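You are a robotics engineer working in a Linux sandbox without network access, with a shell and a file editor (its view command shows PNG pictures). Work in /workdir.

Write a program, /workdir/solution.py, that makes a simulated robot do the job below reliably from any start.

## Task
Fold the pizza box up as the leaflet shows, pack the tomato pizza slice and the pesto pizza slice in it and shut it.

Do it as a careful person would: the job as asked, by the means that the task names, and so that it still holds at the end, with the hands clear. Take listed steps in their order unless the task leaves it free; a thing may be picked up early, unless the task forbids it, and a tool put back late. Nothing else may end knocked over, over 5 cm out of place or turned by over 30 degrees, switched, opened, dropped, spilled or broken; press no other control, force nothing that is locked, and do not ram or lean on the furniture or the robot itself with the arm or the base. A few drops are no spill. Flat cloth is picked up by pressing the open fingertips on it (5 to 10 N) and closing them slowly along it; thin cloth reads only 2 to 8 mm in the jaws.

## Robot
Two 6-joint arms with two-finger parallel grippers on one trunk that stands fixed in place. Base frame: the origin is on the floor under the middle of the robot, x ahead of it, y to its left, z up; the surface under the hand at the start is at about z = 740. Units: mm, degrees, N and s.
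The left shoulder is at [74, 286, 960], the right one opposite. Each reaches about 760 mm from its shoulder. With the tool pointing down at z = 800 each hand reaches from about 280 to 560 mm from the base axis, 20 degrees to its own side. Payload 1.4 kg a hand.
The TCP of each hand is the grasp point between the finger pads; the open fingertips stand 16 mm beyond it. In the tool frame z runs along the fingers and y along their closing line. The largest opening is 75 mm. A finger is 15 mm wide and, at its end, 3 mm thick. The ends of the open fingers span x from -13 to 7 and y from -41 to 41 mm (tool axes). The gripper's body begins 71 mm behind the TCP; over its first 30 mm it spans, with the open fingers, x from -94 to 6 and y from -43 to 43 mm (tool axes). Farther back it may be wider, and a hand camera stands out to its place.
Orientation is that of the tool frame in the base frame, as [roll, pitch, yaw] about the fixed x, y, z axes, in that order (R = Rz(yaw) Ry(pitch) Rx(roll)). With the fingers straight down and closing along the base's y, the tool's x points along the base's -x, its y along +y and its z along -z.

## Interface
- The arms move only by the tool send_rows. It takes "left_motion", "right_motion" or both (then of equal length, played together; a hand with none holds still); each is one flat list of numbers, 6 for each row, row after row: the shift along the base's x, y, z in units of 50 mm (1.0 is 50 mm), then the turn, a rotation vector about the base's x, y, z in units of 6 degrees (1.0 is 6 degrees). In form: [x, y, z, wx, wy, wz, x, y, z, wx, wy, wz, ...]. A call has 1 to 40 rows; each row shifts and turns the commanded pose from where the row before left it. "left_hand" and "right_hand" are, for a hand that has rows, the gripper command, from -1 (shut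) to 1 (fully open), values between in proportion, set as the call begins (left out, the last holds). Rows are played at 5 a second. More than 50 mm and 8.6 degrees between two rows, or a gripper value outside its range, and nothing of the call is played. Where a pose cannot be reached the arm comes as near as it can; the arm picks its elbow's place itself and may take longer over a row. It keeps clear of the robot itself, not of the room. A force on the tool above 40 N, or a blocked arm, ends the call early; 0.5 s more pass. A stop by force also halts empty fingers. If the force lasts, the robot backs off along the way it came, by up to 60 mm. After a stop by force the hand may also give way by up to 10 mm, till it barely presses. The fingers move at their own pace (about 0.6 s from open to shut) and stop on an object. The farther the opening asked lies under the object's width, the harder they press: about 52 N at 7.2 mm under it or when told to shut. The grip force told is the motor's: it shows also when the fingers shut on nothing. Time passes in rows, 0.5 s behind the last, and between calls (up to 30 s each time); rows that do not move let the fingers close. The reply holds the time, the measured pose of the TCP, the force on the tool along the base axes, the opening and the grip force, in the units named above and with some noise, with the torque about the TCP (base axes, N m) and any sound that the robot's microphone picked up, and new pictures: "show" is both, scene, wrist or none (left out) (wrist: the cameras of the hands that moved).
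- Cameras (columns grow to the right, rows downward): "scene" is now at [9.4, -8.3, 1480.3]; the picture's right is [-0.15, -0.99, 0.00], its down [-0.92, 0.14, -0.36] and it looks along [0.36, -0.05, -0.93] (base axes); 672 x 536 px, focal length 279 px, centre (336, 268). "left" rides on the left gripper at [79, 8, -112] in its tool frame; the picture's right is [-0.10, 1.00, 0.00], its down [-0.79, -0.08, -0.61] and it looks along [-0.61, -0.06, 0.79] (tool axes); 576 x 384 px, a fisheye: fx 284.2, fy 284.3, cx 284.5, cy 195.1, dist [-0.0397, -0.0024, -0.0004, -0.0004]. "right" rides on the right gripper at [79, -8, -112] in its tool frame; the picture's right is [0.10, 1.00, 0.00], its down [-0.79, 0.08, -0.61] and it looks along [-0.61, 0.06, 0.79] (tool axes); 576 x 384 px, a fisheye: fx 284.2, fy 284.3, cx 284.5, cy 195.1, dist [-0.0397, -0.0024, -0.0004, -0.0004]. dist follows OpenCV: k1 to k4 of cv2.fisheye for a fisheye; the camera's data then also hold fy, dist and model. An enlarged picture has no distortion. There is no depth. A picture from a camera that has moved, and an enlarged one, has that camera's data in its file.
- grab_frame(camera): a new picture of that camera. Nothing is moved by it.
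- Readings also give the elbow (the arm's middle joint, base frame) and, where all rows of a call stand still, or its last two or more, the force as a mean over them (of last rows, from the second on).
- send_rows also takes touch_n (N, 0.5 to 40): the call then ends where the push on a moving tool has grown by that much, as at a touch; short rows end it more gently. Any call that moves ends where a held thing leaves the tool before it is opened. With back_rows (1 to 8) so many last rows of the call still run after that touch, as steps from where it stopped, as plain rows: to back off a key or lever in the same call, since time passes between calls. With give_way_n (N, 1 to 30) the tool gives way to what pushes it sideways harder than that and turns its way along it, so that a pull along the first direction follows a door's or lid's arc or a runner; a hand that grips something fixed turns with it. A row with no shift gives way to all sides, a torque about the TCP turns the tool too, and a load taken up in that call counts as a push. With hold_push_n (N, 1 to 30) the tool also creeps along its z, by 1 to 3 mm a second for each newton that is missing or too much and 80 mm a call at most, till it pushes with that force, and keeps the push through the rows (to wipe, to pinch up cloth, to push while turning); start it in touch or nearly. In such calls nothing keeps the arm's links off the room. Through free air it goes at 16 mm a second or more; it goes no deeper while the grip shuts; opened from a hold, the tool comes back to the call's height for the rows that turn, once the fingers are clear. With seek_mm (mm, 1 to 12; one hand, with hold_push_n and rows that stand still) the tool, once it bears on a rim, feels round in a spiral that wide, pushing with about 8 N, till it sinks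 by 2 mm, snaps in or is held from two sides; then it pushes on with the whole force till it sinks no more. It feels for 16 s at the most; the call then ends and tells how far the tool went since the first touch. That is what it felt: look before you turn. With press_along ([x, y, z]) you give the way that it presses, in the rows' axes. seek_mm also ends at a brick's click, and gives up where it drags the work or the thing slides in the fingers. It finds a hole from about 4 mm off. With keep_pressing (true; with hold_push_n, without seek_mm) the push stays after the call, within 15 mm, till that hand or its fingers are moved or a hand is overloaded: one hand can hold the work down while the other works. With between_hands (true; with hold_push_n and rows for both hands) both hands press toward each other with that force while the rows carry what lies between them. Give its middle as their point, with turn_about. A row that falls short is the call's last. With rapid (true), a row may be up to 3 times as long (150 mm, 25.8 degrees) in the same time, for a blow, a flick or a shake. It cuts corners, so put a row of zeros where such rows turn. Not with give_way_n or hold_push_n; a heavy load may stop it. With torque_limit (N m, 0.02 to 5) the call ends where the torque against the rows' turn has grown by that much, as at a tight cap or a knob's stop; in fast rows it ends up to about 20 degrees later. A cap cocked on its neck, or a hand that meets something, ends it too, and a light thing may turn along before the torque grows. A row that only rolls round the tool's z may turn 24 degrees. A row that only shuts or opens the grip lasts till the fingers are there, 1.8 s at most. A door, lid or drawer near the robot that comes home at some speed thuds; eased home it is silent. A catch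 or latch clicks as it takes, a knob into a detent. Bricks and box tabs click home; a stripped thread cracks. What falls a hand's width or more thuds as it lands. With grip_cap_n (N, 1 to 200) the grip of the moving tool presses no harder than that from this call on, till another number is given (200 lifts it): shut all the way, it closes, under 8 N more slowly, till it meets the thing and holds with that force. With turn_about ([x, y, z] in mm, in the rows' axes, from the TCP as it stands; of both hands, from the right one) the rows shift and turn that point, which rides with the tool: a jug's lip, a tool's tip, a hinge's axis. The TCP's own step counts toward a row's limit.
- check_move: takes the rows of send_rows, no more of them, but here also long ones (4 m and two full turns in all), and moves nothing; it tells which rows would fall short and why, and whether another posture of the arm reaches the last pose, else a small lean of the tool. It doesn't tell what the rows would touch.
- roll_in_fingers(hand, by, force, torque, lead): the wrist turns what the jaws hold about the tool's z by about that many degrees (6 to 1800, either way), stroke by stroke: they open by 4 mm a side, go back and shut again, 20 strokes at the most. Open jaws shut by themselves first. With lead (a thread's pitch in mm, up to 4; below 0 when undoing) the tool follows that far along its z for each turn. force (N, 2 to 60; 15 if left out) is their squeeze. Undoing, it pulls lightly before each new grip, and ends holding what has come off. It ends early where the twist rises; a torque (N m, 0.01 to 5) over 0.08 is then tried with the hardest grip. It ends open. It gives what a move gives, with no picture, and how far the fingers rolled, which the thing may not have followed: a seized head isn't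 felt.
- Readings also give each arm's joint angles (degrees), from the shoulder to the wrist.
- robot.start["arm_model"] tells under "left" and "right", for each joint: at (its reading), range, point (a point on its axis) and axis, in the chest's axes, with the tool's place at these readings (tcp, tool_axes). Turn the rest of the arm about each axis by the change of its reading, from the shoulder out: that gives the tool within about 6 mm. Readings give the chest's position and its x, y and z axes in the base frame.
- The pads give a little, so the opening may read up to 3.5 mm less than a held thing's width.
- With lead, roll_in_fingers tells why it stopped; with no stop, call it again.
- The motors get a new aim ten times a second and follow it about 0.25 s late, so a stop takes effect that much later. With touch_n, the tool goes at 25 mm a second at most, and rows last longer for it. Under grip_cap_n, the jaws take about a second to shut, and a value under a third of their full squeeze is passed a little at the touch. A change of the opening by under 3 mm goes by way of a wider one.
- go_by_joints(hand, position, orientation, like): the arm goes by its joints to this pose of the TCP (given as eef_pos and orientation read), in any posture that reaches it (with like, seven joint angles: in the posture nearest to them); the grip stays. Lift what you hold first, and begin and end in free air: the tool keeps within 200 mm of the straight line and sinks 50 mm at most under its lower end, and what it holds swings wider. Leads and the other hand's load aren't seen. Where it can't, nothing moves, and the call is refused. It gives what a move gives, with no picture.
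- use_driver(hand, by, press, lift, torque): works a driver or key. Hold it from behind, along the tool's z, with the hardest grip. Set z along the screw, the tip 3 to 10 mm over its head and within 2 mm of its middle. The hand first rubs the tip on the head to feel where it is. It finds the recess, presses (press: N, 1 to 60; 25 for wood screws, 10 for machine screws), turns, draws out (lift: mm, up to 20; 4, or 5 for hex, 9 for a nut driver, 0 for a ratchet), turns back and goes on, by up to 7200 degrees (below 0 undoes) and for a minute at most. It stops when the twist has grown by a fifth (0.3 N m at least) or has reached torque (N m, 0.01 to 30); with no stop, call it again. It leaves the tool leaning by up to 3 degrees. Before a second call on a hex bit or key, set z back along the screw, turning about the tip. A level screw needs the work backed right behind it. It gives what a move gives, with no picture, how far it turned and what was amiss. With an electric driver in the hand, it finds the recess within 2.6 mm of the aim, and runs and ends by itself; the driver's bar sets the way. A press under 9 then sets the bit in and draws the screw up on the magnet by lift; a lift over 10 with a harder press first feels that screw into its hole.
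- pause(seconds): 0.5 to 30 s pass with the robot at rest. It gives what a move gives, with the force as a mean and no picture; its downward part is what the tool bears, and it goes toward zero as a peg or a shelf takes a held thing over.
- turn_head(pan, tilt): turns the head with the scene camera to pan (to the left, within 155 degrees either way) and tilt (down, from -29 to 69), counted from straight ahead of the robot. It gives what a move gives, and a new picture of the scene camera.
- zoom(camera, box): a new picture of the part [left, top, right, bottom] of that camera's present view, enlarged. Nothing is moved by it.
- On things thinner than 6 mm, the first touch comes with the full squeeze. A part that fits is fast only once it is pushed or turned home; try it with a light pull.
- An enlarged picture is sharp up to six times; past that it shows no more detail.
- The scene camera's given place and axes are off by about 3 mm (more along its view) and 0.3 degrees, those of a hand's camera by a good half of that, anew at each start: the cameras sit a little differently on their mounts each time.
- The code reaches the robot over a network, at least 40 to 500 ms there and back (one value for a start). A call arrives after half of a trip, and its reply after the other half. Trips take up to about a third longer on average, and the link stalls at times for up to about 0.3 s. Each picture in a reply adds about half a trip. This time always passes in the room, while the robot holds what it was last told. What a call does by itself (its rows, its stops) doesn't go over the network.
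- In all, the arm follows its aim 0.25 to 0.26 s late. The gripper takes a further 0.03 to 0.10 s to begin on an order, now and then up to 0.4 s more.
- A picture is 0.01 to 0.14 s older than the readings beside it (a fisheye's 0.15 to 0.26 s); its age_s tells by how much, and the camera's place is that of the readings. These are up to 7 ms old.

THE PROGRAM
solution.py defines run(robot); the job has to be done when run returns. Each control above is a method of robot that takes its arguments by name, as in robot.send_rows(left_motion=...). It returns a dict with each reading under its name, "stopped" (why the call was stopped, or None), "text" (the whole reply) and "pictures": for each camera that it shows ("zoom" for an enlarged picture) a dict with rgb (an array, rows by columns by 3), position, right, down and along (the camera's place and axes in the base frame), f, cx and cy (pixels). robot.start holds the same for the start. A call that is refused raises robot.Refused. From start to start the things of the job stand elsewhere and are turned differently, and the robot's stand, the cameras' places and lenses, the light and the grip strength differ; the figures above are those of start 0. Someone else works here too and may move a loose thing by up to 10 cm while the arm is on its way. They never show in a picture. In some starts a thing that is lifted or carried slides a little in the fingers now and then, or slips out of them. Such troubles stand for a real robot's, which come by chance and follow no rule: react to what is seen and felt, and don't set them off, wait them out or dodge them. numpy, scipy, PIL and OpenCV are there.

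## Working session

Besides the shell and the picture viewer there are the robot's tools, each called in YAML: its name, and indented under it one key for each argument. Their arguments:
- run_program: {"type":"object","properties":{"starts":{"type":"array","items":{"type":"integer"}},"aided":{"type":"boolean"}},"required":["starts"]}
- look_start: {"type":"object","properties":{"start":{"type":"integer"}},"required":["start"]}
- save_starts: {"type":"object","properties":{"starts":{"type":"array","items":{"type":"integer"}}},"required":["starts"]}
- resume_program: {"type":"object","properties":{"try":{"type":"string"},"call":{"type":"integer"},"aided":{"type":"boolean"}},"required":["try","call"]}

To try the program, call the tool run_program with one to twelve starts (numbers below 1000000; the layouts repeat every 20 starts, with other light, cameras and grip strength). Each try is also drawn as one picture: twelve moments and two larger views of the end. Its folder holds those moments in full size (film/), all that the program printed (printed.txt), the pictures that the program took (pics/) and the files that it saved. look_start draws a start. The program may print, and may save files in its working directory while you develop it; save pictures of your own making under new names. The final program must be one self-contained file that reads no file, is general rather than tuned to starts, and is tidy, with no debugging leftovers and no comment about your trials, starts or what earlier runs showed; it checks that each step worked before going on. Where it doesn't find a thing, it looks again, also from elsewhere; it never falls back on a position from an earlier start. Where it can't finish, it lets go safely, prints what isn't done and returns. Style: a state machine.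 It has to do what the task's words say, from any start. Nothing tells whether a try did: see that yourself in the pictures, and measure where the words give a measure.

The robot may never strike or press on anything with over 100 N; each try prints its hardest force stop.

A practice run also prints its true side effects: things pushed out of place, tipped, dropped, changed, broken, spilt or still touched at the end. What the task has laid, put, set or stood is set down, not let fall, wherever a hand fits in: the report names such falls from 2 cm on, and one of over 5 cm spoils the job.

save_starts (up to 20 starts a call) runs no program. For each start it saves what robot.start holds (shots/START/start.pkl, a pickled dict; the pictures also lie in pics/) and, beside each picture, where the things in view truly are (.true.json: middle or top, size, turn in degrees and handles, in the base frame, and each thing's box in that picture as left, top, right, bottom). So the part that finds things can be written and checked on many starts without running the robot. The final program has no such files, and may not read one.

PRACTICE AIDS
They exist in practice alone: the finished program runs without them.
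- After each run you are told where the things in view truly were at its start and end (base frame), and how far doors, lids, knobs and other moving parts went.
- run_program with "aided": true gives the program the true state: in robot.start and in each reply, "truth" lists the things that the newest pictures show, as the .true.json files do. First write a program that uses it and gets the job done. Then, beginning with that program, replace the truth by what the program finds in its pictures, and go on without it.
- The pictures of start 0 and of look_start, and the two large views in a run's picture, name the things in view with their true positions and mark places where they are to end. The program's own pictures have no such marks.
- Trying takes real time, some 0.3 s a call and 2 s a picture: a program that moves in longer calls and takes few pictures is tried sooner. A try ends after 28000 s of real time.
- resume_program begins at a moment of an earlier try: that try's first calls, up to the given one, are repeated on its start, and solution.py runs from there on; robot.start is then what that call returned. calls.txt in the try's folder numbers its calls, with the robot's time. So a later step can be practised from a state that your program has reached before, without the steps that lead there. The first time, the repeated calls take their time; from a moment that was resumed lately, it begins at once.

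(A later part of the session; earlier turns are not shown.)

```bash
cd /workdir; F() { sh V $1 $2 $3 $4 | grep draw_up | sed 's/draw_up //'; }; F 078_start41 168 182 side+; echo; F 078_start33 318 331 side+; echo; grep "stroke side+" runs/078_start34/log.txt | cut -c1-60 | tail -1
```

```text
171 l[63 -2 7] w74.2 g0 F[2 0 -12] W12 T(382,119,0,-13,0) side+=80
172 l[57 -2 4] w57.9 g0 F[1 1 -14] W13 T(383,119,0,-13,0) side+=88
173 l[53 -3 4] w57.9 g0 F[-1 0 -15] W17 T(383,119,0,-13,0) side+=90
174 l[48 -4 0] w27.7 g2 F[-3 1 -19] W17 T(381,119,0,-13,0) side+=137
175 l[46 -8 -1] w24.5 g5 F[-5 0 -17] W19 T(379,119,0,-13,0) side+=136
176 l[39 -6 0] w23.3 g0 F[-6 0 -16] W20 T(372,121,0,-14,0) side+=133
177 l[40 -6 0] w23.3 g0 F[-6 0 -16] W19 T(371,121,0,-14,0) side+=132
178 l[41 -7 2] w24.2 g3 F[-3 0 -17] W14 T(371,121,0,-14,0) side+=135
179 l[42 -8 2] w24.2 g3 F[-3 0 -17] W15 T(371,121,0,-14,0) side+=135
180 l[49 -3 7] w49.0 g0 F[1 1 -5] W3 T(365,122,0,-15,0) side+=80

320 l[62 1 6] w74.4 g0 F[2 0 -11] W11 T(319,96,0,0,0) side+=80
321 l[55 1 3] w58.3 g0 F[1 1 -12] W12 T(321,96,0,0,0) side+=90
322 l[51 -1 2] w57.7 g0 F[-1 1 -14] W15 T(320,96,0,0,0) side+=90
323 l[42 -1 -3] w29.0 g2 F[-3 1 -17] W15 T(313,96,0,0,0) side+=133
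324 l[37 -2 -3] w23.7 g2 F[-4 1 -18] W19 T(304,96,0,0,0) side+=126
325 l[32 -1 -2] w23.5 g0 F[-4 1 -19] W19 T(298,96,0,-1,0) side+=122
326 l[33 -3 -1] w23.5 g0 F[-5 1 -19] W19 T(298,96,0,-1,0) side+=122
327 l[34 -3 -1] w24.3 g4 F[-3 1 -17] W13 T(298,96,0,-1,0) side+=122
328 l[35 -3 -1] w24.3 g4 F[-3 1 -17] W15 T(297,96,0,-1,0) side+=122
329 l[46 0 4] w49.1 g0 F[1 0 -4] W1 T(292,96,0,-1,0) side+=80

117 stroke side+ ('left', 1, 0) 83->89 true 88  bent 160 [31
```

```bash
cd /workdir; grep "TROUBLE in pack\|laid\|== back\|shift" runs/078_start27/log.txt | tail -11 | sed "s/'//g" | cut -c1-130 | head -6; grep -h "TROUBLE" runs/078_start34/log.txt runs/078_start27/log.txt runs/078_start38/log.txt| sed "s/'//g" | cut -c1-120 | sed -n '1,2p;$p'; n=$(grep -m1 "TROUBLE in packing.*camera" runs/078_start27/log.txt | cut -d' ' -f1); sh V 078_start27 $((n-6)) $n xx | cut -c1-120
```

```text
582 TROUBLE in packing [lay:2070, lay_in:1808, look:1110] the right camera does not show the box as expected
606 shift [352 224 -32] goal [330. 100.] 0 -> [328 103   1]
616 TROUBLE in packing [lay:2070, lay_in:1808, look:1110] the right camera does not show the box as expected
642 shift [333 238 -31] goal [330. 100.] 0 -> [328 102   0]
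652 TROUBLE in packing [lay:2070, lay_in:1808, look:1110] the right camera does not show the box as expected
676 shift [335 233 -31] goal [330. 100.] 0 -> [329 102   1]
402 TROUBLE in packing [lay:2070, lay_in:1808, look:1110] the right camera does not show the box as expected
146 TROUBLE in ears [ears:1926, fold_ear:1454, command_for:376] a pose of the left hand is out of reach
137 TROUBLE in side_walls [fold:1347, stroke:1392, look:1110] the left camera does not show the box as expected
576 pick r[-55 -243 38] w74.6 g0 F[0 0 0] W1 T(336,92,0,-1,0)
577 pick r[-58 -241 36] w74.6 g0 F[0 0 0] W1 T(336,92,0,-1,0)
578 pick r[-59 -242 11] w74.6 g0 F[-1 0 -12] W16 T(336,92,0,-1,0)
579 pick r[-56 -242 13] w74.6 g0 F[0 0 2] W1 T(336,92,0,-1,0)
580 pick r[-55 -241 14] w53.7 g14 F[0 0 1] W0 T(336,92,0,-1,0)
581 lay_in r[-55 -242 49] w53.7 g14 F[0 0 3] W2 T(336,92,0,-1,0)
582 lay_in r[-37 -4 50] w53.7 g14 F[0 0 1] W0 T(350,222,0,-32,0)
 SIGHT pesto right [300 88 788] yaw 92 true[304 91 774] yaw 89 tilt 16
 LOOK right None d(-11,-131,31) inner 89/98 top 89/81 wing- 96/89
```

```bash
cd /workdir; ls; wc -l src/*; cat src/h_folds.py
```

```text
L
S
ST
V
b.sh
dev
dev_v1
geo.py
m.png
mk.py
mont.py
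pics
rect.py
runs
shots
solution.py
src
src_v1
src_v2
src_v3
src_v4
src_v5
src_v6
start0
t
  100 src/a_geometry.py
   97 src/b_blank.py
  193 src/c_arm.py
  402 src/d_sight.py
   60 src/e_room.py
   50 src/e_slices.py
  211 src/f_motion.py
  132 src/g_places.py
  276 src/h_folds.py
  126 src/i_lid.py
  176 src/j_pack.py
  124 src/k_job.py
 1947 total
# --------------------------------------------------------------------------- folding

LENGTH = {'side': 36.5, 'wing': 29.0, 'flap': 28.6, 'top': 40.3}
STROKE_PRESS, STROKE_PULL, STROKE_ROLL = 22, 3.5, 24
SPARE, WALL_GRIP = 5, 7.8
EDGE_GRIPS, EDGE_SPOTS = (15, 20, 24, 18), (0, 12, -12)
ROLL_IN = [(70, 1, -35, 0), (64, 14, -35, 0), (56, 30, -35, 0), (44, 44, -35, 0), (28, 54, -35, 36),
           (12, 59, -35, 36), (-3, 60, -35, 36), (-14, 57, -30, 36), (-22, 51, -20, 36),
           (-26, 44, -10, 36), (-27, 35, 0, 36), (-26, 26, 0, 36), (-24, 18, 0, 36)]
CATCH = [(-21, 45, -35, 75), (-30, 54, -35, 75), (-39, 64, -35, 75), (-49, 71, -35, 75), (-58, 72, -35, 75),
         (-47, 64, -35, 62), (-38, 55, -35, 49), (-29, 47, -35, 36), (-24, 42, -27, 29), (-21, 36, -17, 24),
         (-20, 30, -8, 23), (-21, 24, 0, 24), (-24, 18, 0, 27)]
FRONT_GUESSES = [dict(front=front, top=top, inner=inner) for front, top, inner in (
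    (90, 78, 100), (53, 43, 16), (52, 55, 64), (34, 80, 98), (25, 15, 5))]


class Grasp(namedtuple('Grasp', 'hand flip pitch')):
    """Hand poses with the jaws across a crease.

    In a crease's frame the origin is on the hinge, +x points to the panel that is folded and
    +z up. A positive roll leans the hand the way the panel folds.
    """

    def axes(self, roll):
        return turn(-Y, roll) @ turn(X, self.pitch) @ down(-90 * self.flip)

    def at(self, x, z, roll, width, push=None):
        """The inner fingertip at a point."""
        heel = 6 * abs(sin(self.pitch))
        return Pose(self.axes(roll), vec(x + width / 2 * cos(roll), 0, z + heel + width / 2 * sin(roll)), push)

    def astride(self, x, width, roll, height=0.0, push=None, share=1.0):
        """The inner fingertip over the card, or pushing on it with a share of the push."""
        pose = self.at(x, HALF + height + 3 * sin(max(roll, 0)), roll, width, push)
        return pose._replace(at=-self.flip * Y * width / 2 * share)


def grasps(hands, *pitches):
    return [Grasp(hand, flip, pitch) for pitch in (0, *pitches) for hand in hands for flip in (1, -1)]


def outer_face(radius, angle):
    """A point on the underside of a folded panel, from the top of the card at its hinge."""
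    return vec(radius * cos(angle) + HALF * sin(angle), radius * sin(angle) - HALF * cos(angle) - HALF)


def stance(length, angle):
    """The inner fingertip's place and the roll at which open jaws just span a panel's edge."""
    edge = outer_face(length, angle)
    depth = min(20, edge[1] + 3)
    inner = max(-50, edge[0] - math.sqrt(70 ** 2 + depth ** 2 - edge[1] ** 2))
    way = edge - (inner, 0)
    roll = bearing(*way) - math.degrees(math.asin(depth / np.linalg.norm(way)))
    return inner, roll - 0.5 if angle < 15 else max(roll, 0)


def over_front(yaw, lean, z, press=None):
    return Pose(down(yaw, lean), vec(0, -81, z), None if press is None else -Z * press)


def pressing_role(hands, leans):
    return {(hand, yaw, lean): [over_front(yaw, lean, 40, 18), over_front(yaw, lean, 65)]
            for lean in leans for hand in hands for yaw in (90, -90)}


class Folder(Planner):
    """Makes the folds."""

    def __init__(self, robot):
        super().__init__(robot)
        self.firmness, self.swept = 1, False

    def crease(self, name, along=0):
        """A crease's frame in the box frame."""
        panel = PANELS[name]
        axes = np.array([np.cross(Z, panel.axis), -panel.axis, Z]).T
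        return self.belief.panel(panel.parent) * Frame(axes, panel.hinge - panel.axis * along)

    def tilt(self, name):
        """How far a panel's free edge has come up."""
        return self.belief.angle(name) + (name == 'top') * 0.83 * self.belief.angle('inner')

    def fold(self, name, wanted, least, goal=None, hold=0):
        """Strokes a panel until it stays up; card springs back, so it is bent on to a goal."""
        count, self.firmness = 0, 1
        while name not in self.belief.finished and self.tilt(name) < least - np.clip(count - 6, 0, 5):
            if count == 14:
                raise Trouble('the %s does not stay up' % name)
            angle = self.tilt(name)
            if self.stroke(name, goal, hold, count * (angle < 10)) and angle > wanted - 25:
                goal = min(170, goal + min(12, (wanted - self.tilt(name)) / 0.6))
            count += 1
        if goal and name not in self.belief.finished:
            self.belief.finish(name, min(self.tilt(name), wanted))

    def stance(self, name):
        return stance(LENGTH[name.strip('+-')], self.tilt(name))

    def stroke_role(self, name, along=0):
        inner, roll = self.stance(name)
        push, crease = vec(-STROKE_PULL, 0, -STROKE_PRESS), self.crease(name, along)
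        return {g: [placed(crease, pose) for pose in (
            g.astride(inner, 40, STROKE_ROLL, 0, push, 1.4), g.astride(inner, OPEN, roll, 0, push),
            g.astride(inner + SPARE, OPEN, roll, 8), g.astride(inner + SPARE, OPEN, roll, 45))]
            for g in grasps(HANDS, -10, 10)}

    def stroke(self, name, goal, hold, attempt):
        """One finger holds the card down inside the crease, the other draws the panel's edge up."""
        along, grip = EDGE_SPOTS[attempt % 3], EDGE_GRIPS[attempt % 4]

        def hover(height):
            inner, roll = self.stance(name)
            return placed(self.crease(name, along), grasp.astride(inner + SPARE, OPEN, roll, height))

        grasp = self.arrange(self.stroke_role(name, along))
        hand = grasp.hand
        self.approach(hand, hover(45), OPEN)
        self.look(hand, self.do(hand, self.belief.box, hover(8), step=12, still=2, show='wrist'))
        angle, arm = self.tilt(name), self.arms[hand]
        try:
            over = bent = self.draw_up(name, grasp, self.belief.box * self.crease(name, along), goal, hold, grip)
            self.firmness = min(1, self.firmness + 0.04)
        except Trouble:
            bent, over = False, goal and angle > 20 and arm.width < 42
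            self.firmness = max(0.7, self.firmness - 0.1)
            self.do(hand, HOME, self.feasible(hand, self.here(hand)), width=arm.width + 15, cap=200)
        self.lift_off(hand, 14)
        self.belief.loosen(PLACE, [14, 14, 3, 0])
        children = [child for child in CREASES if PANELS[child].parent == name]
        self.belief.unsettle(children, 16 if over and goal > 140 else 8)
        if name == 'top':
            self.belief.unsettle([name], 5)
        else:
            self.belief.expect(name, max(angle, 0.6 * (goal - 15)) if over else angle + 12, 19)
        self.look(hand, self.rise(hand, width=OPEN))
        return bent

    def draw_up(self, name, grasp, site, goal, hold, grip):
        """The stroke itself. Returns whether it has bent the panel on to the goal."""
        hand, arm = grasp.hand, self.arms[grasp.hand]
        length, angle, (inner, roll) = LENGTH[name.strip('+-')], self.tilt(name), self.stance(name)
        low, first, trim = angle < 15, angle < 10 or not goal, np.zeros(3)

        def pressing(width, press, share, pull=STROKE_PULL):
            push = vec(-pull, 0, -STROKE_PRESS * self.firmness * press) + trim * press
            return grasp.astride(inner, width, roll, 0, push, share)

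        way_down = [grasp.astride(inner + SPARE, OPEN, roll, 4)]
        inner += SPARE * (angle < 10 and name != 'top')
        way_down += [grasp.astride(inner, OPEN, roll, height) for height in (3, -1)]
        self.do(hand, site, *way_down, pressing(OPEN, 0.7, 0.6 if low else 1, 0), step=5)
        self.do(hand, site, pressing(71, 0.8, 0.7 if low else 1, STROKE_PULL / 2), width=58, cap=5, still=2, step=5)
        if angle < 4:
            inner = max(inner, (site.inverse() * self.belief.tool(hand))(-grasp.flip * Y * arm.width / 2)[0])
        pose = pressing(arm.width, 0.9, 0.85 if low else 1)
        self.do(hand, site, pose, step=6)
        trim = np.clip((pose.push - site.R.T @ arm.pushing()) * (1, 0, 1), -4, 4)
        end = outer_face(0.78 * length, goal or 0) - (inner, 0)
        self.do(hand, site, pressing(arm.width, 1, 0.9 if low else 1), still=2, step=5,
                width=length + 4 if first else np.linalg.norm(end), cap=15 if angle < 10 else 13.5)
        if goal and angle < 4 and grip > 15:
            rolls = roll + 4, roll + 4, roll + 6.5, roll + 9, roll + 13, 19
            caps = 15, grip, grip + 1, grip + 3, grip + 2, 15
        else:
            rolls, caps = (9, 19) if first else (14, STROKE_ROLL), (15, 15) if angle < 10 else (11, 8.5)
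        for roll, cap in zip(rolls, caps):
            self.do(hand, site, pressing(arm.width - 1, 1, 1.4), cap=cap, angle=3, step=8)
            if first and arm.squeeze < 3:
                break
        closed = max(np.linalg.norm(end), -inner) + 4
        if not first and closed <= arm.width < closed + 12:
            self.do(hand, site, pressing(arm.width - 6, 1, 1.4), cap=12, angle=3, step=8, still=1)
        bent = not first and angle > 16 and arm.width < closed
        if bent:
            self.do(hand, site, pressing(arm.width - 2, 1, 1.2), cap=22, angle=3, step=4, still=2)
            roll = min(STROKE_ROLL, bearing(*end))
            self.do(hand, site, pressing(np.linalg.norm(end), 0.8, 0.7, STROKE_PULL / 2), angle=3, step=4, still=1)
            self.pause(hold)
        width = min(OPEN, arm.width + 25)
        self.do(hand, site, pressing(width, 0.4, 1, 0), pressing(width, 0.2, 1, 0), width=width, cap=200, step=8)
        return bent

    def fold_ear(self, name):
        """Pinches an ear from above and turns it well past square about its upright crease."""
        side, end = (1 if name[-1] == '+' else -1), (1 if name.startswith('back') else -1)
        corner, goal = flat(81.5 * side, 83.2 * end, 90 * end), 150

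        def at(yaw, angle, z=24, out=0, push=None):
            return placed(corner * flat(0, 0, angle * side * end), Pose(down(yaw), vec(31, -out * side * end, z), push))

        angle = self.belief.angle(name)
        hand, yaw = self.arrange({(hand, yaw): [at(yaw, a) for a in np.linspace(goal, angle, 6)] + [at(yaw, angle, 60)]
                                  for hand in HANDS for yaw in (0, 180)})
        self.belief.unsettle([name], 16)
        self.approach(hand, at(yaw, angle, 58), 48)
        box, angle, out = self.belief.box, self.belief.angle(name), 26 * cos(self.belief.angle('side' + name[-1]))
        self.do(hand, box, at(yaw, angle, 48, out), at(yaw, angle, 24, out), step=12)
        self.do(hand, box, at(yaw, angle), width=0, still=3)
        if self.arms[hand].width < 0.8:
            raise Trouble('the %s is not in the fingers' % name)
        self.do(hand, box, *(at(yaw, a, push=-Z * 5) for a in np.linspace(angle, goal, 20)[1:]), angle=8.5)
        self.pause(15)
        self.do(hand, box, *(at(yaw, a, push=-Z * 2) for a in np.linspace(goal, 100, 7)[1:]), angle=8.5)
        self.do(hand, HOME, self.here(hand), width=24)
        self.belief.loosen(PLACE, [10, 10, 3, 0])
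        self.belief.expect(name, 87, 16)
        self.look(hand, self.rise(hand))
        if self.belief.angle(name) < 60:
            raise Trouble('the %s does not stay in' % name)
        self.belief.finish(name, 87)

    def roll_front(self):
        """Sweeps the front wall up, rolls its top over the ears and squeezes the inner wall in."""
        middle, crease, arm = flat(0, 35, -90, HALF), self.crease('front'), self.arms['right']
        curled = self.swept or self.tilt('top') > 62
        way = CATCH if curled else [(95, 2, -35, 0), (72, 1, -35, 0)] + ROLL_IN
        holder, grasp, presser = self.arrange(
            {g: [placed(middle, g.astride(0, 0, 20, 0, -Z * 20)), placed(middle, g.astride(0, 0, 20, 70))]
             for g in grasps(['left'], -10, 10)},
            {g: [placed(crease, g.at(*point)) for point in [(-26, 1, 0, 28)] + way[::2]]
             for g in grasps(['right'], -10, 10, -20, 20)},
            pressing_role(['right'], (-10, -20)), leeway=30)
        self.park('right')
        self.approach('left', placed(middle, holder.astride(0, 0, 20, 70)), 0)
        self.press_down('left', self.belief.box * middle, holder.astride(0, 0, 20), 20)
        self.approach('right', placed(crease, raised(grasp.at(*way[0]), 43)), way[0][3])
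        site = self.belief.box * crease
        self.do('right', site, grasp.at(*way[0]), grasp.at(*way[1]), step=8)
        for point in way[2:]:
            push = site.R.T @ arm.pushing() * (1, 0, 1)
            push *= min(1, 14 / np.linalg.norm(push))
            self.do('right', site, grasp.at(*point, push), width=point[3], step=6, angle=4)
        self.swept = not curled
        self.do('right', site, grasp.at(-26, 15, 0, 28, -Z * 5), width=28, still=1, step=4)
        self.do('right', site, grasp.at(-26, 1.5, 0, 28, -Z * 8), step=3)
        self.do('right', site, grasp.at(-26, 5, 0, 28, 0 * Z), step=3)
        self.do('right', site, grasp.at(-8, 6, 0, 10, 0 * Z), width=0, still=4, step=3)
        self.do('right', site, grasp.at(-8, 7, 0, 10, 0 * Z), width=WALL_GRIP, still=4)
        for width in (WALL_GRIP + 5, WALL_GRIP) if arm.squeeze > 18 else ():
            self.do('right', site, grasp.at(-8, 7, 0, 10, 0 * Z), width=width, still=4)
        self.do('right', site, grasp.at(-8, 1.5, 0, 10, -Z * 18), step=2, still=1)
        self.do('right', site, grasp.at(-8, 1.5, 0, 10, -Z * 7), step=4)
        self.do('right', site, grasp.at(-10, 4, 0, 16, -Z), width=18, step=4, still=1)
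        self.do('right', HOME, self.here('right'), width=66, still=2)
        self.belief.loosen(PLACE, [4, 4, 1, 0])
        self.check_front('right')
        self.press_front(*presser)
        self.lift_off('left', 70)

    def check_front(self, hand):
        reply = self.rise(hand)
        self.belief.decide(hand, Picture(reply['pictures'][hand]), FRONT_GUESSES)
        self.look(hand, reply)
        if not self.front_in():
            raise Trouble('the front wall has not stayed rolled in')

    def front_in(self):
        return self.belief.angle('front') > 75 and self.belief.angle('top') + self.belief.angle('inner') > 150

    def press_front(self, hand, *way):
        """Presses on the front wall's top until its tabs click into the slots."""
        self.approach(hand, over_front(*way, 65), 66)
        box = self.belief.box
        self.do(hand, box, over_front(*way, 52), step=8)
        self.reach(box, tries=2, **{hand: [over_front(*way, 44)]})
        for press in (10, 18, 24):
            self.do(hand, box, over_front(*way, 40, press), step=3)
            if press > 10 and self.heard.count('click') > 1:
                break
        self.do(hand, box, over_front(*way, 41, 0), step=6)
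        if self.heard.count('click') < 2:
            self.check_front(hand)
            raise Trouble('the tabs have not clicked home')
        self.lift_off(hand, 30)
        for name in ('front', 'top', 'inner', 'side-', 'side+'):
            self.belief.finish(name, 89)
```

```bash
cd /workdir; cat src/j_pack.py src/k_job.py src/e_slices.py
```

```text
# --------------------------------------------------------------------------- packing

SLICE_CORNERS = np.array([(x, y, 0) for x in (-62.5, 62.5) for y in (-26, 26)])
BOARD_HEIGHT, CARRY_HEIGHT, SLICE_GRIP = 12, 50, 12


class Hold(namedtuple('Hold', 'hand flip pitch heading')):
    """Jaws across the middle of a slice, and the way the slice is to lie in the box."""

    def at(self, height):
        """The hand's pose in the slice's frame."""
        return Pose(turn(Y, self.pitch) @ down(self.flip), vec(-3, 0, height + 6 * abs(sin(self.pitch))))


HOLDS = [Hold(hand, flip, pitch, heading) for pitch in (0, -12, 12, -24, 24, -36, 36) for hand in HANDS[::-1]
         for flip in (0, 180) for heading in (-90, 90) if pitch * heading < 1500]


class Packer(Closer):
    """Finds the slices and lays them side by side in the box."""

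    def __init__(self, robot):
        super().__init__(robot)
        self.slices, self.boxed = {}, set()

    def note_slice(self, kind, place):
        """Keeps a slice's place: in the box frame if it is in the box, with which it then moves."""
        inside = self.belief.box.inverse() * place
        self.boxed = self.boxed | {kind} if np.abs(inside.t[:2]).max() < 70 else self.boxed - {kind}
        self.slices[kind] = inside if kind in self.boxed else place

    def place(self, kind):
        return self.belief.box * self.slices[kind] if kind in self.boxed else self.slices[kind]

    def sight(self, kind, name, picture, guess, radius, **options):
        return find_slice(kind, picture, self.belief.camera(name, picture, self.belief.x)[0], guess, radius, **options)

    def find_slices(self):
        self.slices = {}
        middle = flat(430, -50, 0, self.belief.box.t[2] + BOARD_HEIGHT)
        for name, picture in self.views(zoom=True):
            for kind in set(SLICES) - set(self.slices):
                found = self.sight(kind, name, picture, middle, 420)
                if found:
                    self.note_slice(kind, found)
            if len(self.slices) == len(SLICES):
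                return
        raise Trouble('a slice is not found')

    def empty(self):
        return not self.boxed

    def packed(self, kind):
        """Whether a slice lies in its own half of the box, clear of the lid's wings and flap."""
        x, y, _ = (self.belief.box.inverse() * self.place(kind))(SLICE_CORNERS).T
        x = x * np.sign(x.mean())
        return x.min() > 2 and x.max() < 72 and y.min() > -70 and y.max() < 77

    def follow_slice(self, kind, hand, reply, radius, **options):
        """Takes a slice's place from a hand's picture. Returns how far off it was expected."""
        guess = self.place(kind)
        level = self.belief.box.t[2] + (2 * HALF if kind in self.boxed else BOARD_HEIGHT)
        guess = Frame(guess.R, vec(*guess.t[:2], level))
        found = self.sight(kind, hand, Picture(reply['pictures'][hand]), guess, radius, **options)
        if found is None:
            raise Trouble('the %s slice is not where it was' % kind)
        self.note_slice(kind, found)
        return apart(guess, found)

    def slot(self, kind, hold):
        """A slice's place in the box frame: the half away from the other slice."""
        other, = set(SLICES) - {kind}
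        side = -1 if self.belief.box.inverse()(self.place(other).t)[0] > 0 else 1
        return flat(36 * side, 2, hold.heading, 2 * HALF)

    def carry_way(self, start, end):
        """Poses of a hand on a low way from over one place to over another."""
        height = self.belief.box.t[2] + CARRY_HEIGHT
        return [Pose(R, vec(*t[:2], max(height, t[2]))) for R, t in (between(start, end, i / 4) for i in range(5))]

    def choose_hold(self, kind):
        """The hand and posture that reach both the slice and its slot."""
        def picking(hold):
            box = self.belief.box
            poses = [placed(self.place(kind), hold.at(height)) for height in (2, 70)]
            way = self.carry_way(poses[0], placed(box * self.slot(kind, hold), hold.at(2)))
            rolls = [self.arms[hold.hand].chain.inverse(pose)[0][5] for pose in way]
            ease = min(self.ease(hold.hand, pose, ~FINGERS) for pose in poses + way[1:3])
            return min(ease, GOOD) if np.abs(np.diff(rolls)).max() < 90 else -99

        eases = {hold: picking(hold) for hold in HOLDS}
        bar = max(0, max(eases.values()) - 2)
        role = {hold: [placed(self.slot(kind, hold), hold.at(height)) for height in (2, 70)]
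                for hold in HOLDS if eases[hold] >= bar}
        if not role:
            raise Trouble('the %s slice is out of reach' % kind)
        return self.arrange(role, leeway=math.inf)

    def hover_over(self, kind):
        """Brings a hand over a slice, following it if it has been moved."""
        for _ in range(4):
            hold = self.choose_hold(kind)
            reply = self.travel(hold.hand, placed(self.place(kind), hold.at(70)), self.floor(),
                                width=66 if kind in self.boxed else OPEN, cap=200, still=2, show='wrist')
            if kind in self.boxed:
                self.look(hold.hand, reply)
            if self.follow_slice(kind, hold.hand, reply, 130) < 45:
                return hold
        raise Trouble('the %s slice keeps moving' % kind)

    def check_grip(self, kind, hand):
        if not 42 < self.arms[hand].width < 60:
            self.held = None
            raise Trouble('the %s slice is not in the fingers' % kind)

    def pick(self, kind, hold):
        hand, level = hold.hand, self.belief.box.t[2]
        reply = self.do(hand, self.place(kind), hold.at(30), step=12, still=2, show='wrist')
        self.follow_slice(kind, hand, reply, 25, yaws=range(-18, 19, 6))
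        site = self.place(kind)
        self.reach(site, 2, **{hand: [hold.at(24)]})
        self.do(hand, site, hold.at(level - site.t[2]), step=4)
        site = Frame(site.R, site.t + Z * np.clip(self.here(hand, site).t[2] - hold.at(0).t[2], -BOARD_HEIGHT, 25))
        self.arms[hand].trim = np.zeros(6)
        self.do(hand, site, hold.at(2.5), step=6)
        self.do(hand, site, hold.at(2.5), width=0, cap=SLICE_GRIP, still=7)
        self.held = hand, self.here(hand)
        self.check_grip(kind, hand)

    def lay_in(self, kind, hold):
        hand, grip = hold.hand, Frame(*hold.at(2)[:2])

        def over_slot(height):
            return raised(placed(self.belief.box * self.slot(kind, hold), Pose(*grip)), height)

        way = self.carry_way(self.here(hand), over_slot(0))
        self.do(hand, HOME, way[0], step=8)
        self.check_grip(kind, hand)
        for _ in range(3):
            reply = self.do(hand, HOME, *way[1:], step=16, angle=5, still=2, show='wrist')
            self.check_grip(kind, hand)
            box, tool = self.belief.box, self.belief.tool(hand)
            found = self.sight(kind, hand, Picture(reply['pictures'][hand]), tool * grip.inverse(), 30, yaws=[0])
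            if found:
                grip = Frame(grip.R, vec(found.inverse()(tool.t)[0], *grip.t[1:]))
            self.look(hand, reply)
            if apart(box, self.belief.box) < 20:
                break
            way = self.carry_way(self.here(hand), over_slot(0))
        self.reach(HOME, 2, **{hand: [over_slot(CARRY_HEIGHT - 5)]})
        self.check_grip(kind, hand)
        self.do(hand, HOME, over_slot(12), step=8)
        if self.here(hand).t[2] > over_slot(19).t[2] and self.arms[hand].pushing()[2] < -3:
            raise Trouble('the place for the %s slice is not free' % kind)
        self.held = hand, over_slot(0)
        self.note_slice(kind, self.belief.box * self.slot(kind, hold))
        self.set_down()

    def set_down(self):
        """Lowers the slice in the fingers to where it was last meant to lie, and lets go."""
        (hand, pose), self.held = self.held, None
        if np.linalg.norm((self.here(hand).t - pose.t)[:2]) > 15:
            self.do(hand, HOME, *self.carry_way(self.here(hand), pose), step=16, angle=5)
        self.do(hand, HOME, raised(pose, -6), step=4)
        self.do(hand, HOME, self.here(hand), width=62, cap=200, still=2)
        self.lift_off(hand, 70)

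    def pack(self, kind):
        """Looks at a slice and packs it, until it is seen to lie packed."""
        for _ in range(4):
            hold = self.hover_over(kind)
            if self.packed(kind):
                return
            self.pick(kind, hold)
            self.lay_in(kind, hold)
        raise Trouble('the %s slice does not lie well in the box' % kind)
# --------------------------------------------------------------------------- the job

SIDES = ('side-', 'side+')
EARS = ('back ear-', 'back ear+', 'front ear-', 'front ear+')
State = namedtuple('State', 'words creases')
STATES = {
    'side_walls': State('the side walls are not up', SIDES),
    'ears': State('the ears are not folded in', EARS),
    'front_wall': State('the front wall is not rolled in with its tabs home', ('front', 'top', 'inner')),
    'lid_edges': State('the wings and the flap of the lid are not folded', ('wing-', 'wing+', 'flap')),
    'back_wall': State('the back wall is not up', ('back', 'lid')),
    'packing': State('the slices are not both packed', ()),
    'shut': State('the lid is not shut', ('back', 'lid')),
}


class Job(Packer):
    """The state machine. Each state does one step, checks it and returns the next state."""

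    def run(self):
        self.pending, state, setbacks = 'side_walls', 'survey', Counter()
        while state != 'done':
            self.pending = state if state in STATES else self.pending
            try:
                state = getattr(self, state)()
            except (Trouble, self.robot.Refused) as trouble:
                print('%s: %s' % (state, trouble))
                setbacks[self.pending] += 1
                if state == 'give_up':
                    break
                state = 'recover' if setbacks[self.pending] <= 6 else 'give_up'

    def let_go(self):
        if self.held:
            self.set_down()
        for hand, arm in sorted(self.arms.items(), key=lambda item: -item[1].pushing()[2]):
            if self.here(hand).t[2] < self.floor() + 15:
                arm.trim = np.zeros(6)
                self.do(hand, HOME, self.feasible(hand, self.here(hand)), step=6)
                self.do(hand, HOME, width=arm.width + 14, cap=200, still=2)
                for height in (12, 48):
                    if arm.squeeze > 2:
                        self.do(hand, HOME, width=max(66, arm.width + 14), still=2)
                    self.lift_off(hand, height)

    def recover(self):
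        """Lets go and doubts what was done last."""
        self.let_go()
        if self.pending == 'ears' and self.belief.finished.isdisjoint(EARS):
            self.pending = 'side_walls'
        if self.pending in ('side_walls', 'lid_edges'):
            self.belief.finished -= set(STATES[self.pending].creases)
        self.belief.unsettle(STATES[self.pending].creases, 20)
        self.belief.loosen(PLACE, [15, 15, 5, 0])
        return 'survey'

    def give_up(self):
        names = list(STATES)
        print('Not done: %s.' % '; '.join(STATES[name].words for name in names[names.index(self.pending):]))
        self.let_go()
        return 'done'

    def survey(self):
        scene = None
        for name, picture in self.views():
            scene = picture if name == 'scene' else scene
            if self.room and self.belief.update(name, picture) or self.belief.find(name, picture, HANDY):
                self.belief.room = Room(self.belief, scene)
                return 'calibrate'
        raise Trouble('the box is not found')

    def calibrate(self):
        for hand in HANDS[::-1]:
            self.park(*set(HANDS) - {hand})
            self.belief.update(hand, self.overlook(hand, self.belief.box(50 * Y)))
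        return self.pending

    def side_walls(self):
        for name in sorted(SIDES, key=lambda side: -self.choose(self.belief.box, self.stroke_role(side))[0]):
            self.fold(name, wanted=94, least=88, goal=160, hold=20)
        return 'ears'

    def ears(self):
        for name in EARS:
            if name not in self.belief.finished:
                self.fold_ear(name)
        return 'front_wall'

    def front_wall(self):
        if self.belief.angle('front') < 10:
            self.fold('top', wanted=20, least=14)
        if self.front_in():
            self.press_front(*self.arrange(pressing_role(HANDS[::-1], (0, -10, 10))))
        else:
            self.roll_front()
        return 'lid_edges'

    def lid_edges(self):
        for name in ('wing-', 'wing+'):
            self.fold(name, wanted=96, least=89, goal=162, hold=8)
        self.fold('flap', wanted=57, least=49, goal=105)
        return 'back_wall'

    def back_wall(self):
        self.raise_back()
        return 'packing'

    def packing(self):
        self.find_slices()
        first, second = sorted(SLICES, key=lambda kind: kind not in self.boxed)
        for kind in (first, second, first):
            self.pack(kind)
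        return 'shut'

    def shut(self):
        self.lower_lid()
        self.tuck_flap()
        self.check_lid()
        self.park(*HANDS)
        return 'done'


def run(robot):
    Job(robot).run()
# --------------------------------------------------------------------------- finding the slices

SLICES = ('tomato', 'pesto')
TOPPING_HEIGHT = 14
LEAST_SCORE = {'tomato': 0.15, 'pesto': 0.25}


def topping_maps(colours, table):
    """How much each colour looks like tomato sauce, like greens and like crust."""
    red, green = np.moveaxis(chroma(colours) - table, -1, 0)
    lit = colours.max(-1) > 40
    sauce = np.minimum(red - green - 0.28, red - 0.47) / 0.12
    greens = np.minimum(green - red - 0.03, green - 0.15) / 0.1
    crust = np.minimum(red - 0.35, green - 0.28) / 0.06
    return [(np.clip(layer, 0, 1) * lit).astype(np.float32) for layer in (sauce, greens, crust)]


def slice_templates(cell, yaw):
    """The topping with a bare band round it, and the crust roll at the -x end."""
    steps = np.arange(-round(80 / cell), round(80 / cell) + 1) * cell
    x, y = np.moveaxis(np.stack(np.meshgrid(steps, steps), -1) @ turn(Z, yaw)[:2, :2], -1, 0)

    def patch(first, last, half):
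        return np.clip(np.minimum(np.minimum(x - first, last - x), half - np.abs(y)) / cell + 0.5, 0, 1)

    templates = 2 * patch(-40, 59, 22.5) - patch(-48, 67, 31), patch(-61, -43, 24)
    return [(template * cell ** 2 / 4500).astype(np.float32) for template in templates]


def find_slice(kind, picture, camera, guess, radius, yaws=range(0, 360, 6)):
    """The frame of a slice whose underside lies in the plane of a guessed frame, or None."""
    table = table_chroma(picture)

    def best_match(frame, radius, cell, yaws):
        steps = np.arange(-round((80 + radius) / cell), round((80 + radius) / cell) + 1) * cell
        points = np.stack([*np.meshgrid(steps, steps), np.full((len(steps),) * 2, TOPPING_HEIGHT)], -1)
        seen = camera.inverse()(frame(points))
        sauce, greens, crust = topping_maps(picture.sample(picture.project(seen)) * (seen[..., 2:] > 20), table)
        near_sauce = cv2.dilate(cv2.blur(sauce, (3, 3)), square(round(20 / cell)))
        topping = sauce + greens * near_sauce if kind == 'tomato' else greens * (1 - near_sauce)
        best = (-np.inf,)
        for yaw in yaws:
            inside, roll = slice_templates(cell, yaw)
            score = cv2.matchTemplate(topping, inside, cv2.TM_CCORR)
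            _, peak, _, where = cv2.minMaxLoc(score * (1 + cv2.matchTemplate(crust, roll, cv2.TM_CCORR)))
            best = max(best, (peak, yaw, where))
        return frame * flat(*(np.array(best[2]) - (len(score) - 1) / 2) * cell, best[1]), best[0]

    found, score = best_match(best_match(guess, radius, 3, yaws)[0], 6, 1, range(-5, 6))
    return found if score > LEAST_SCORE[kind] else None
```

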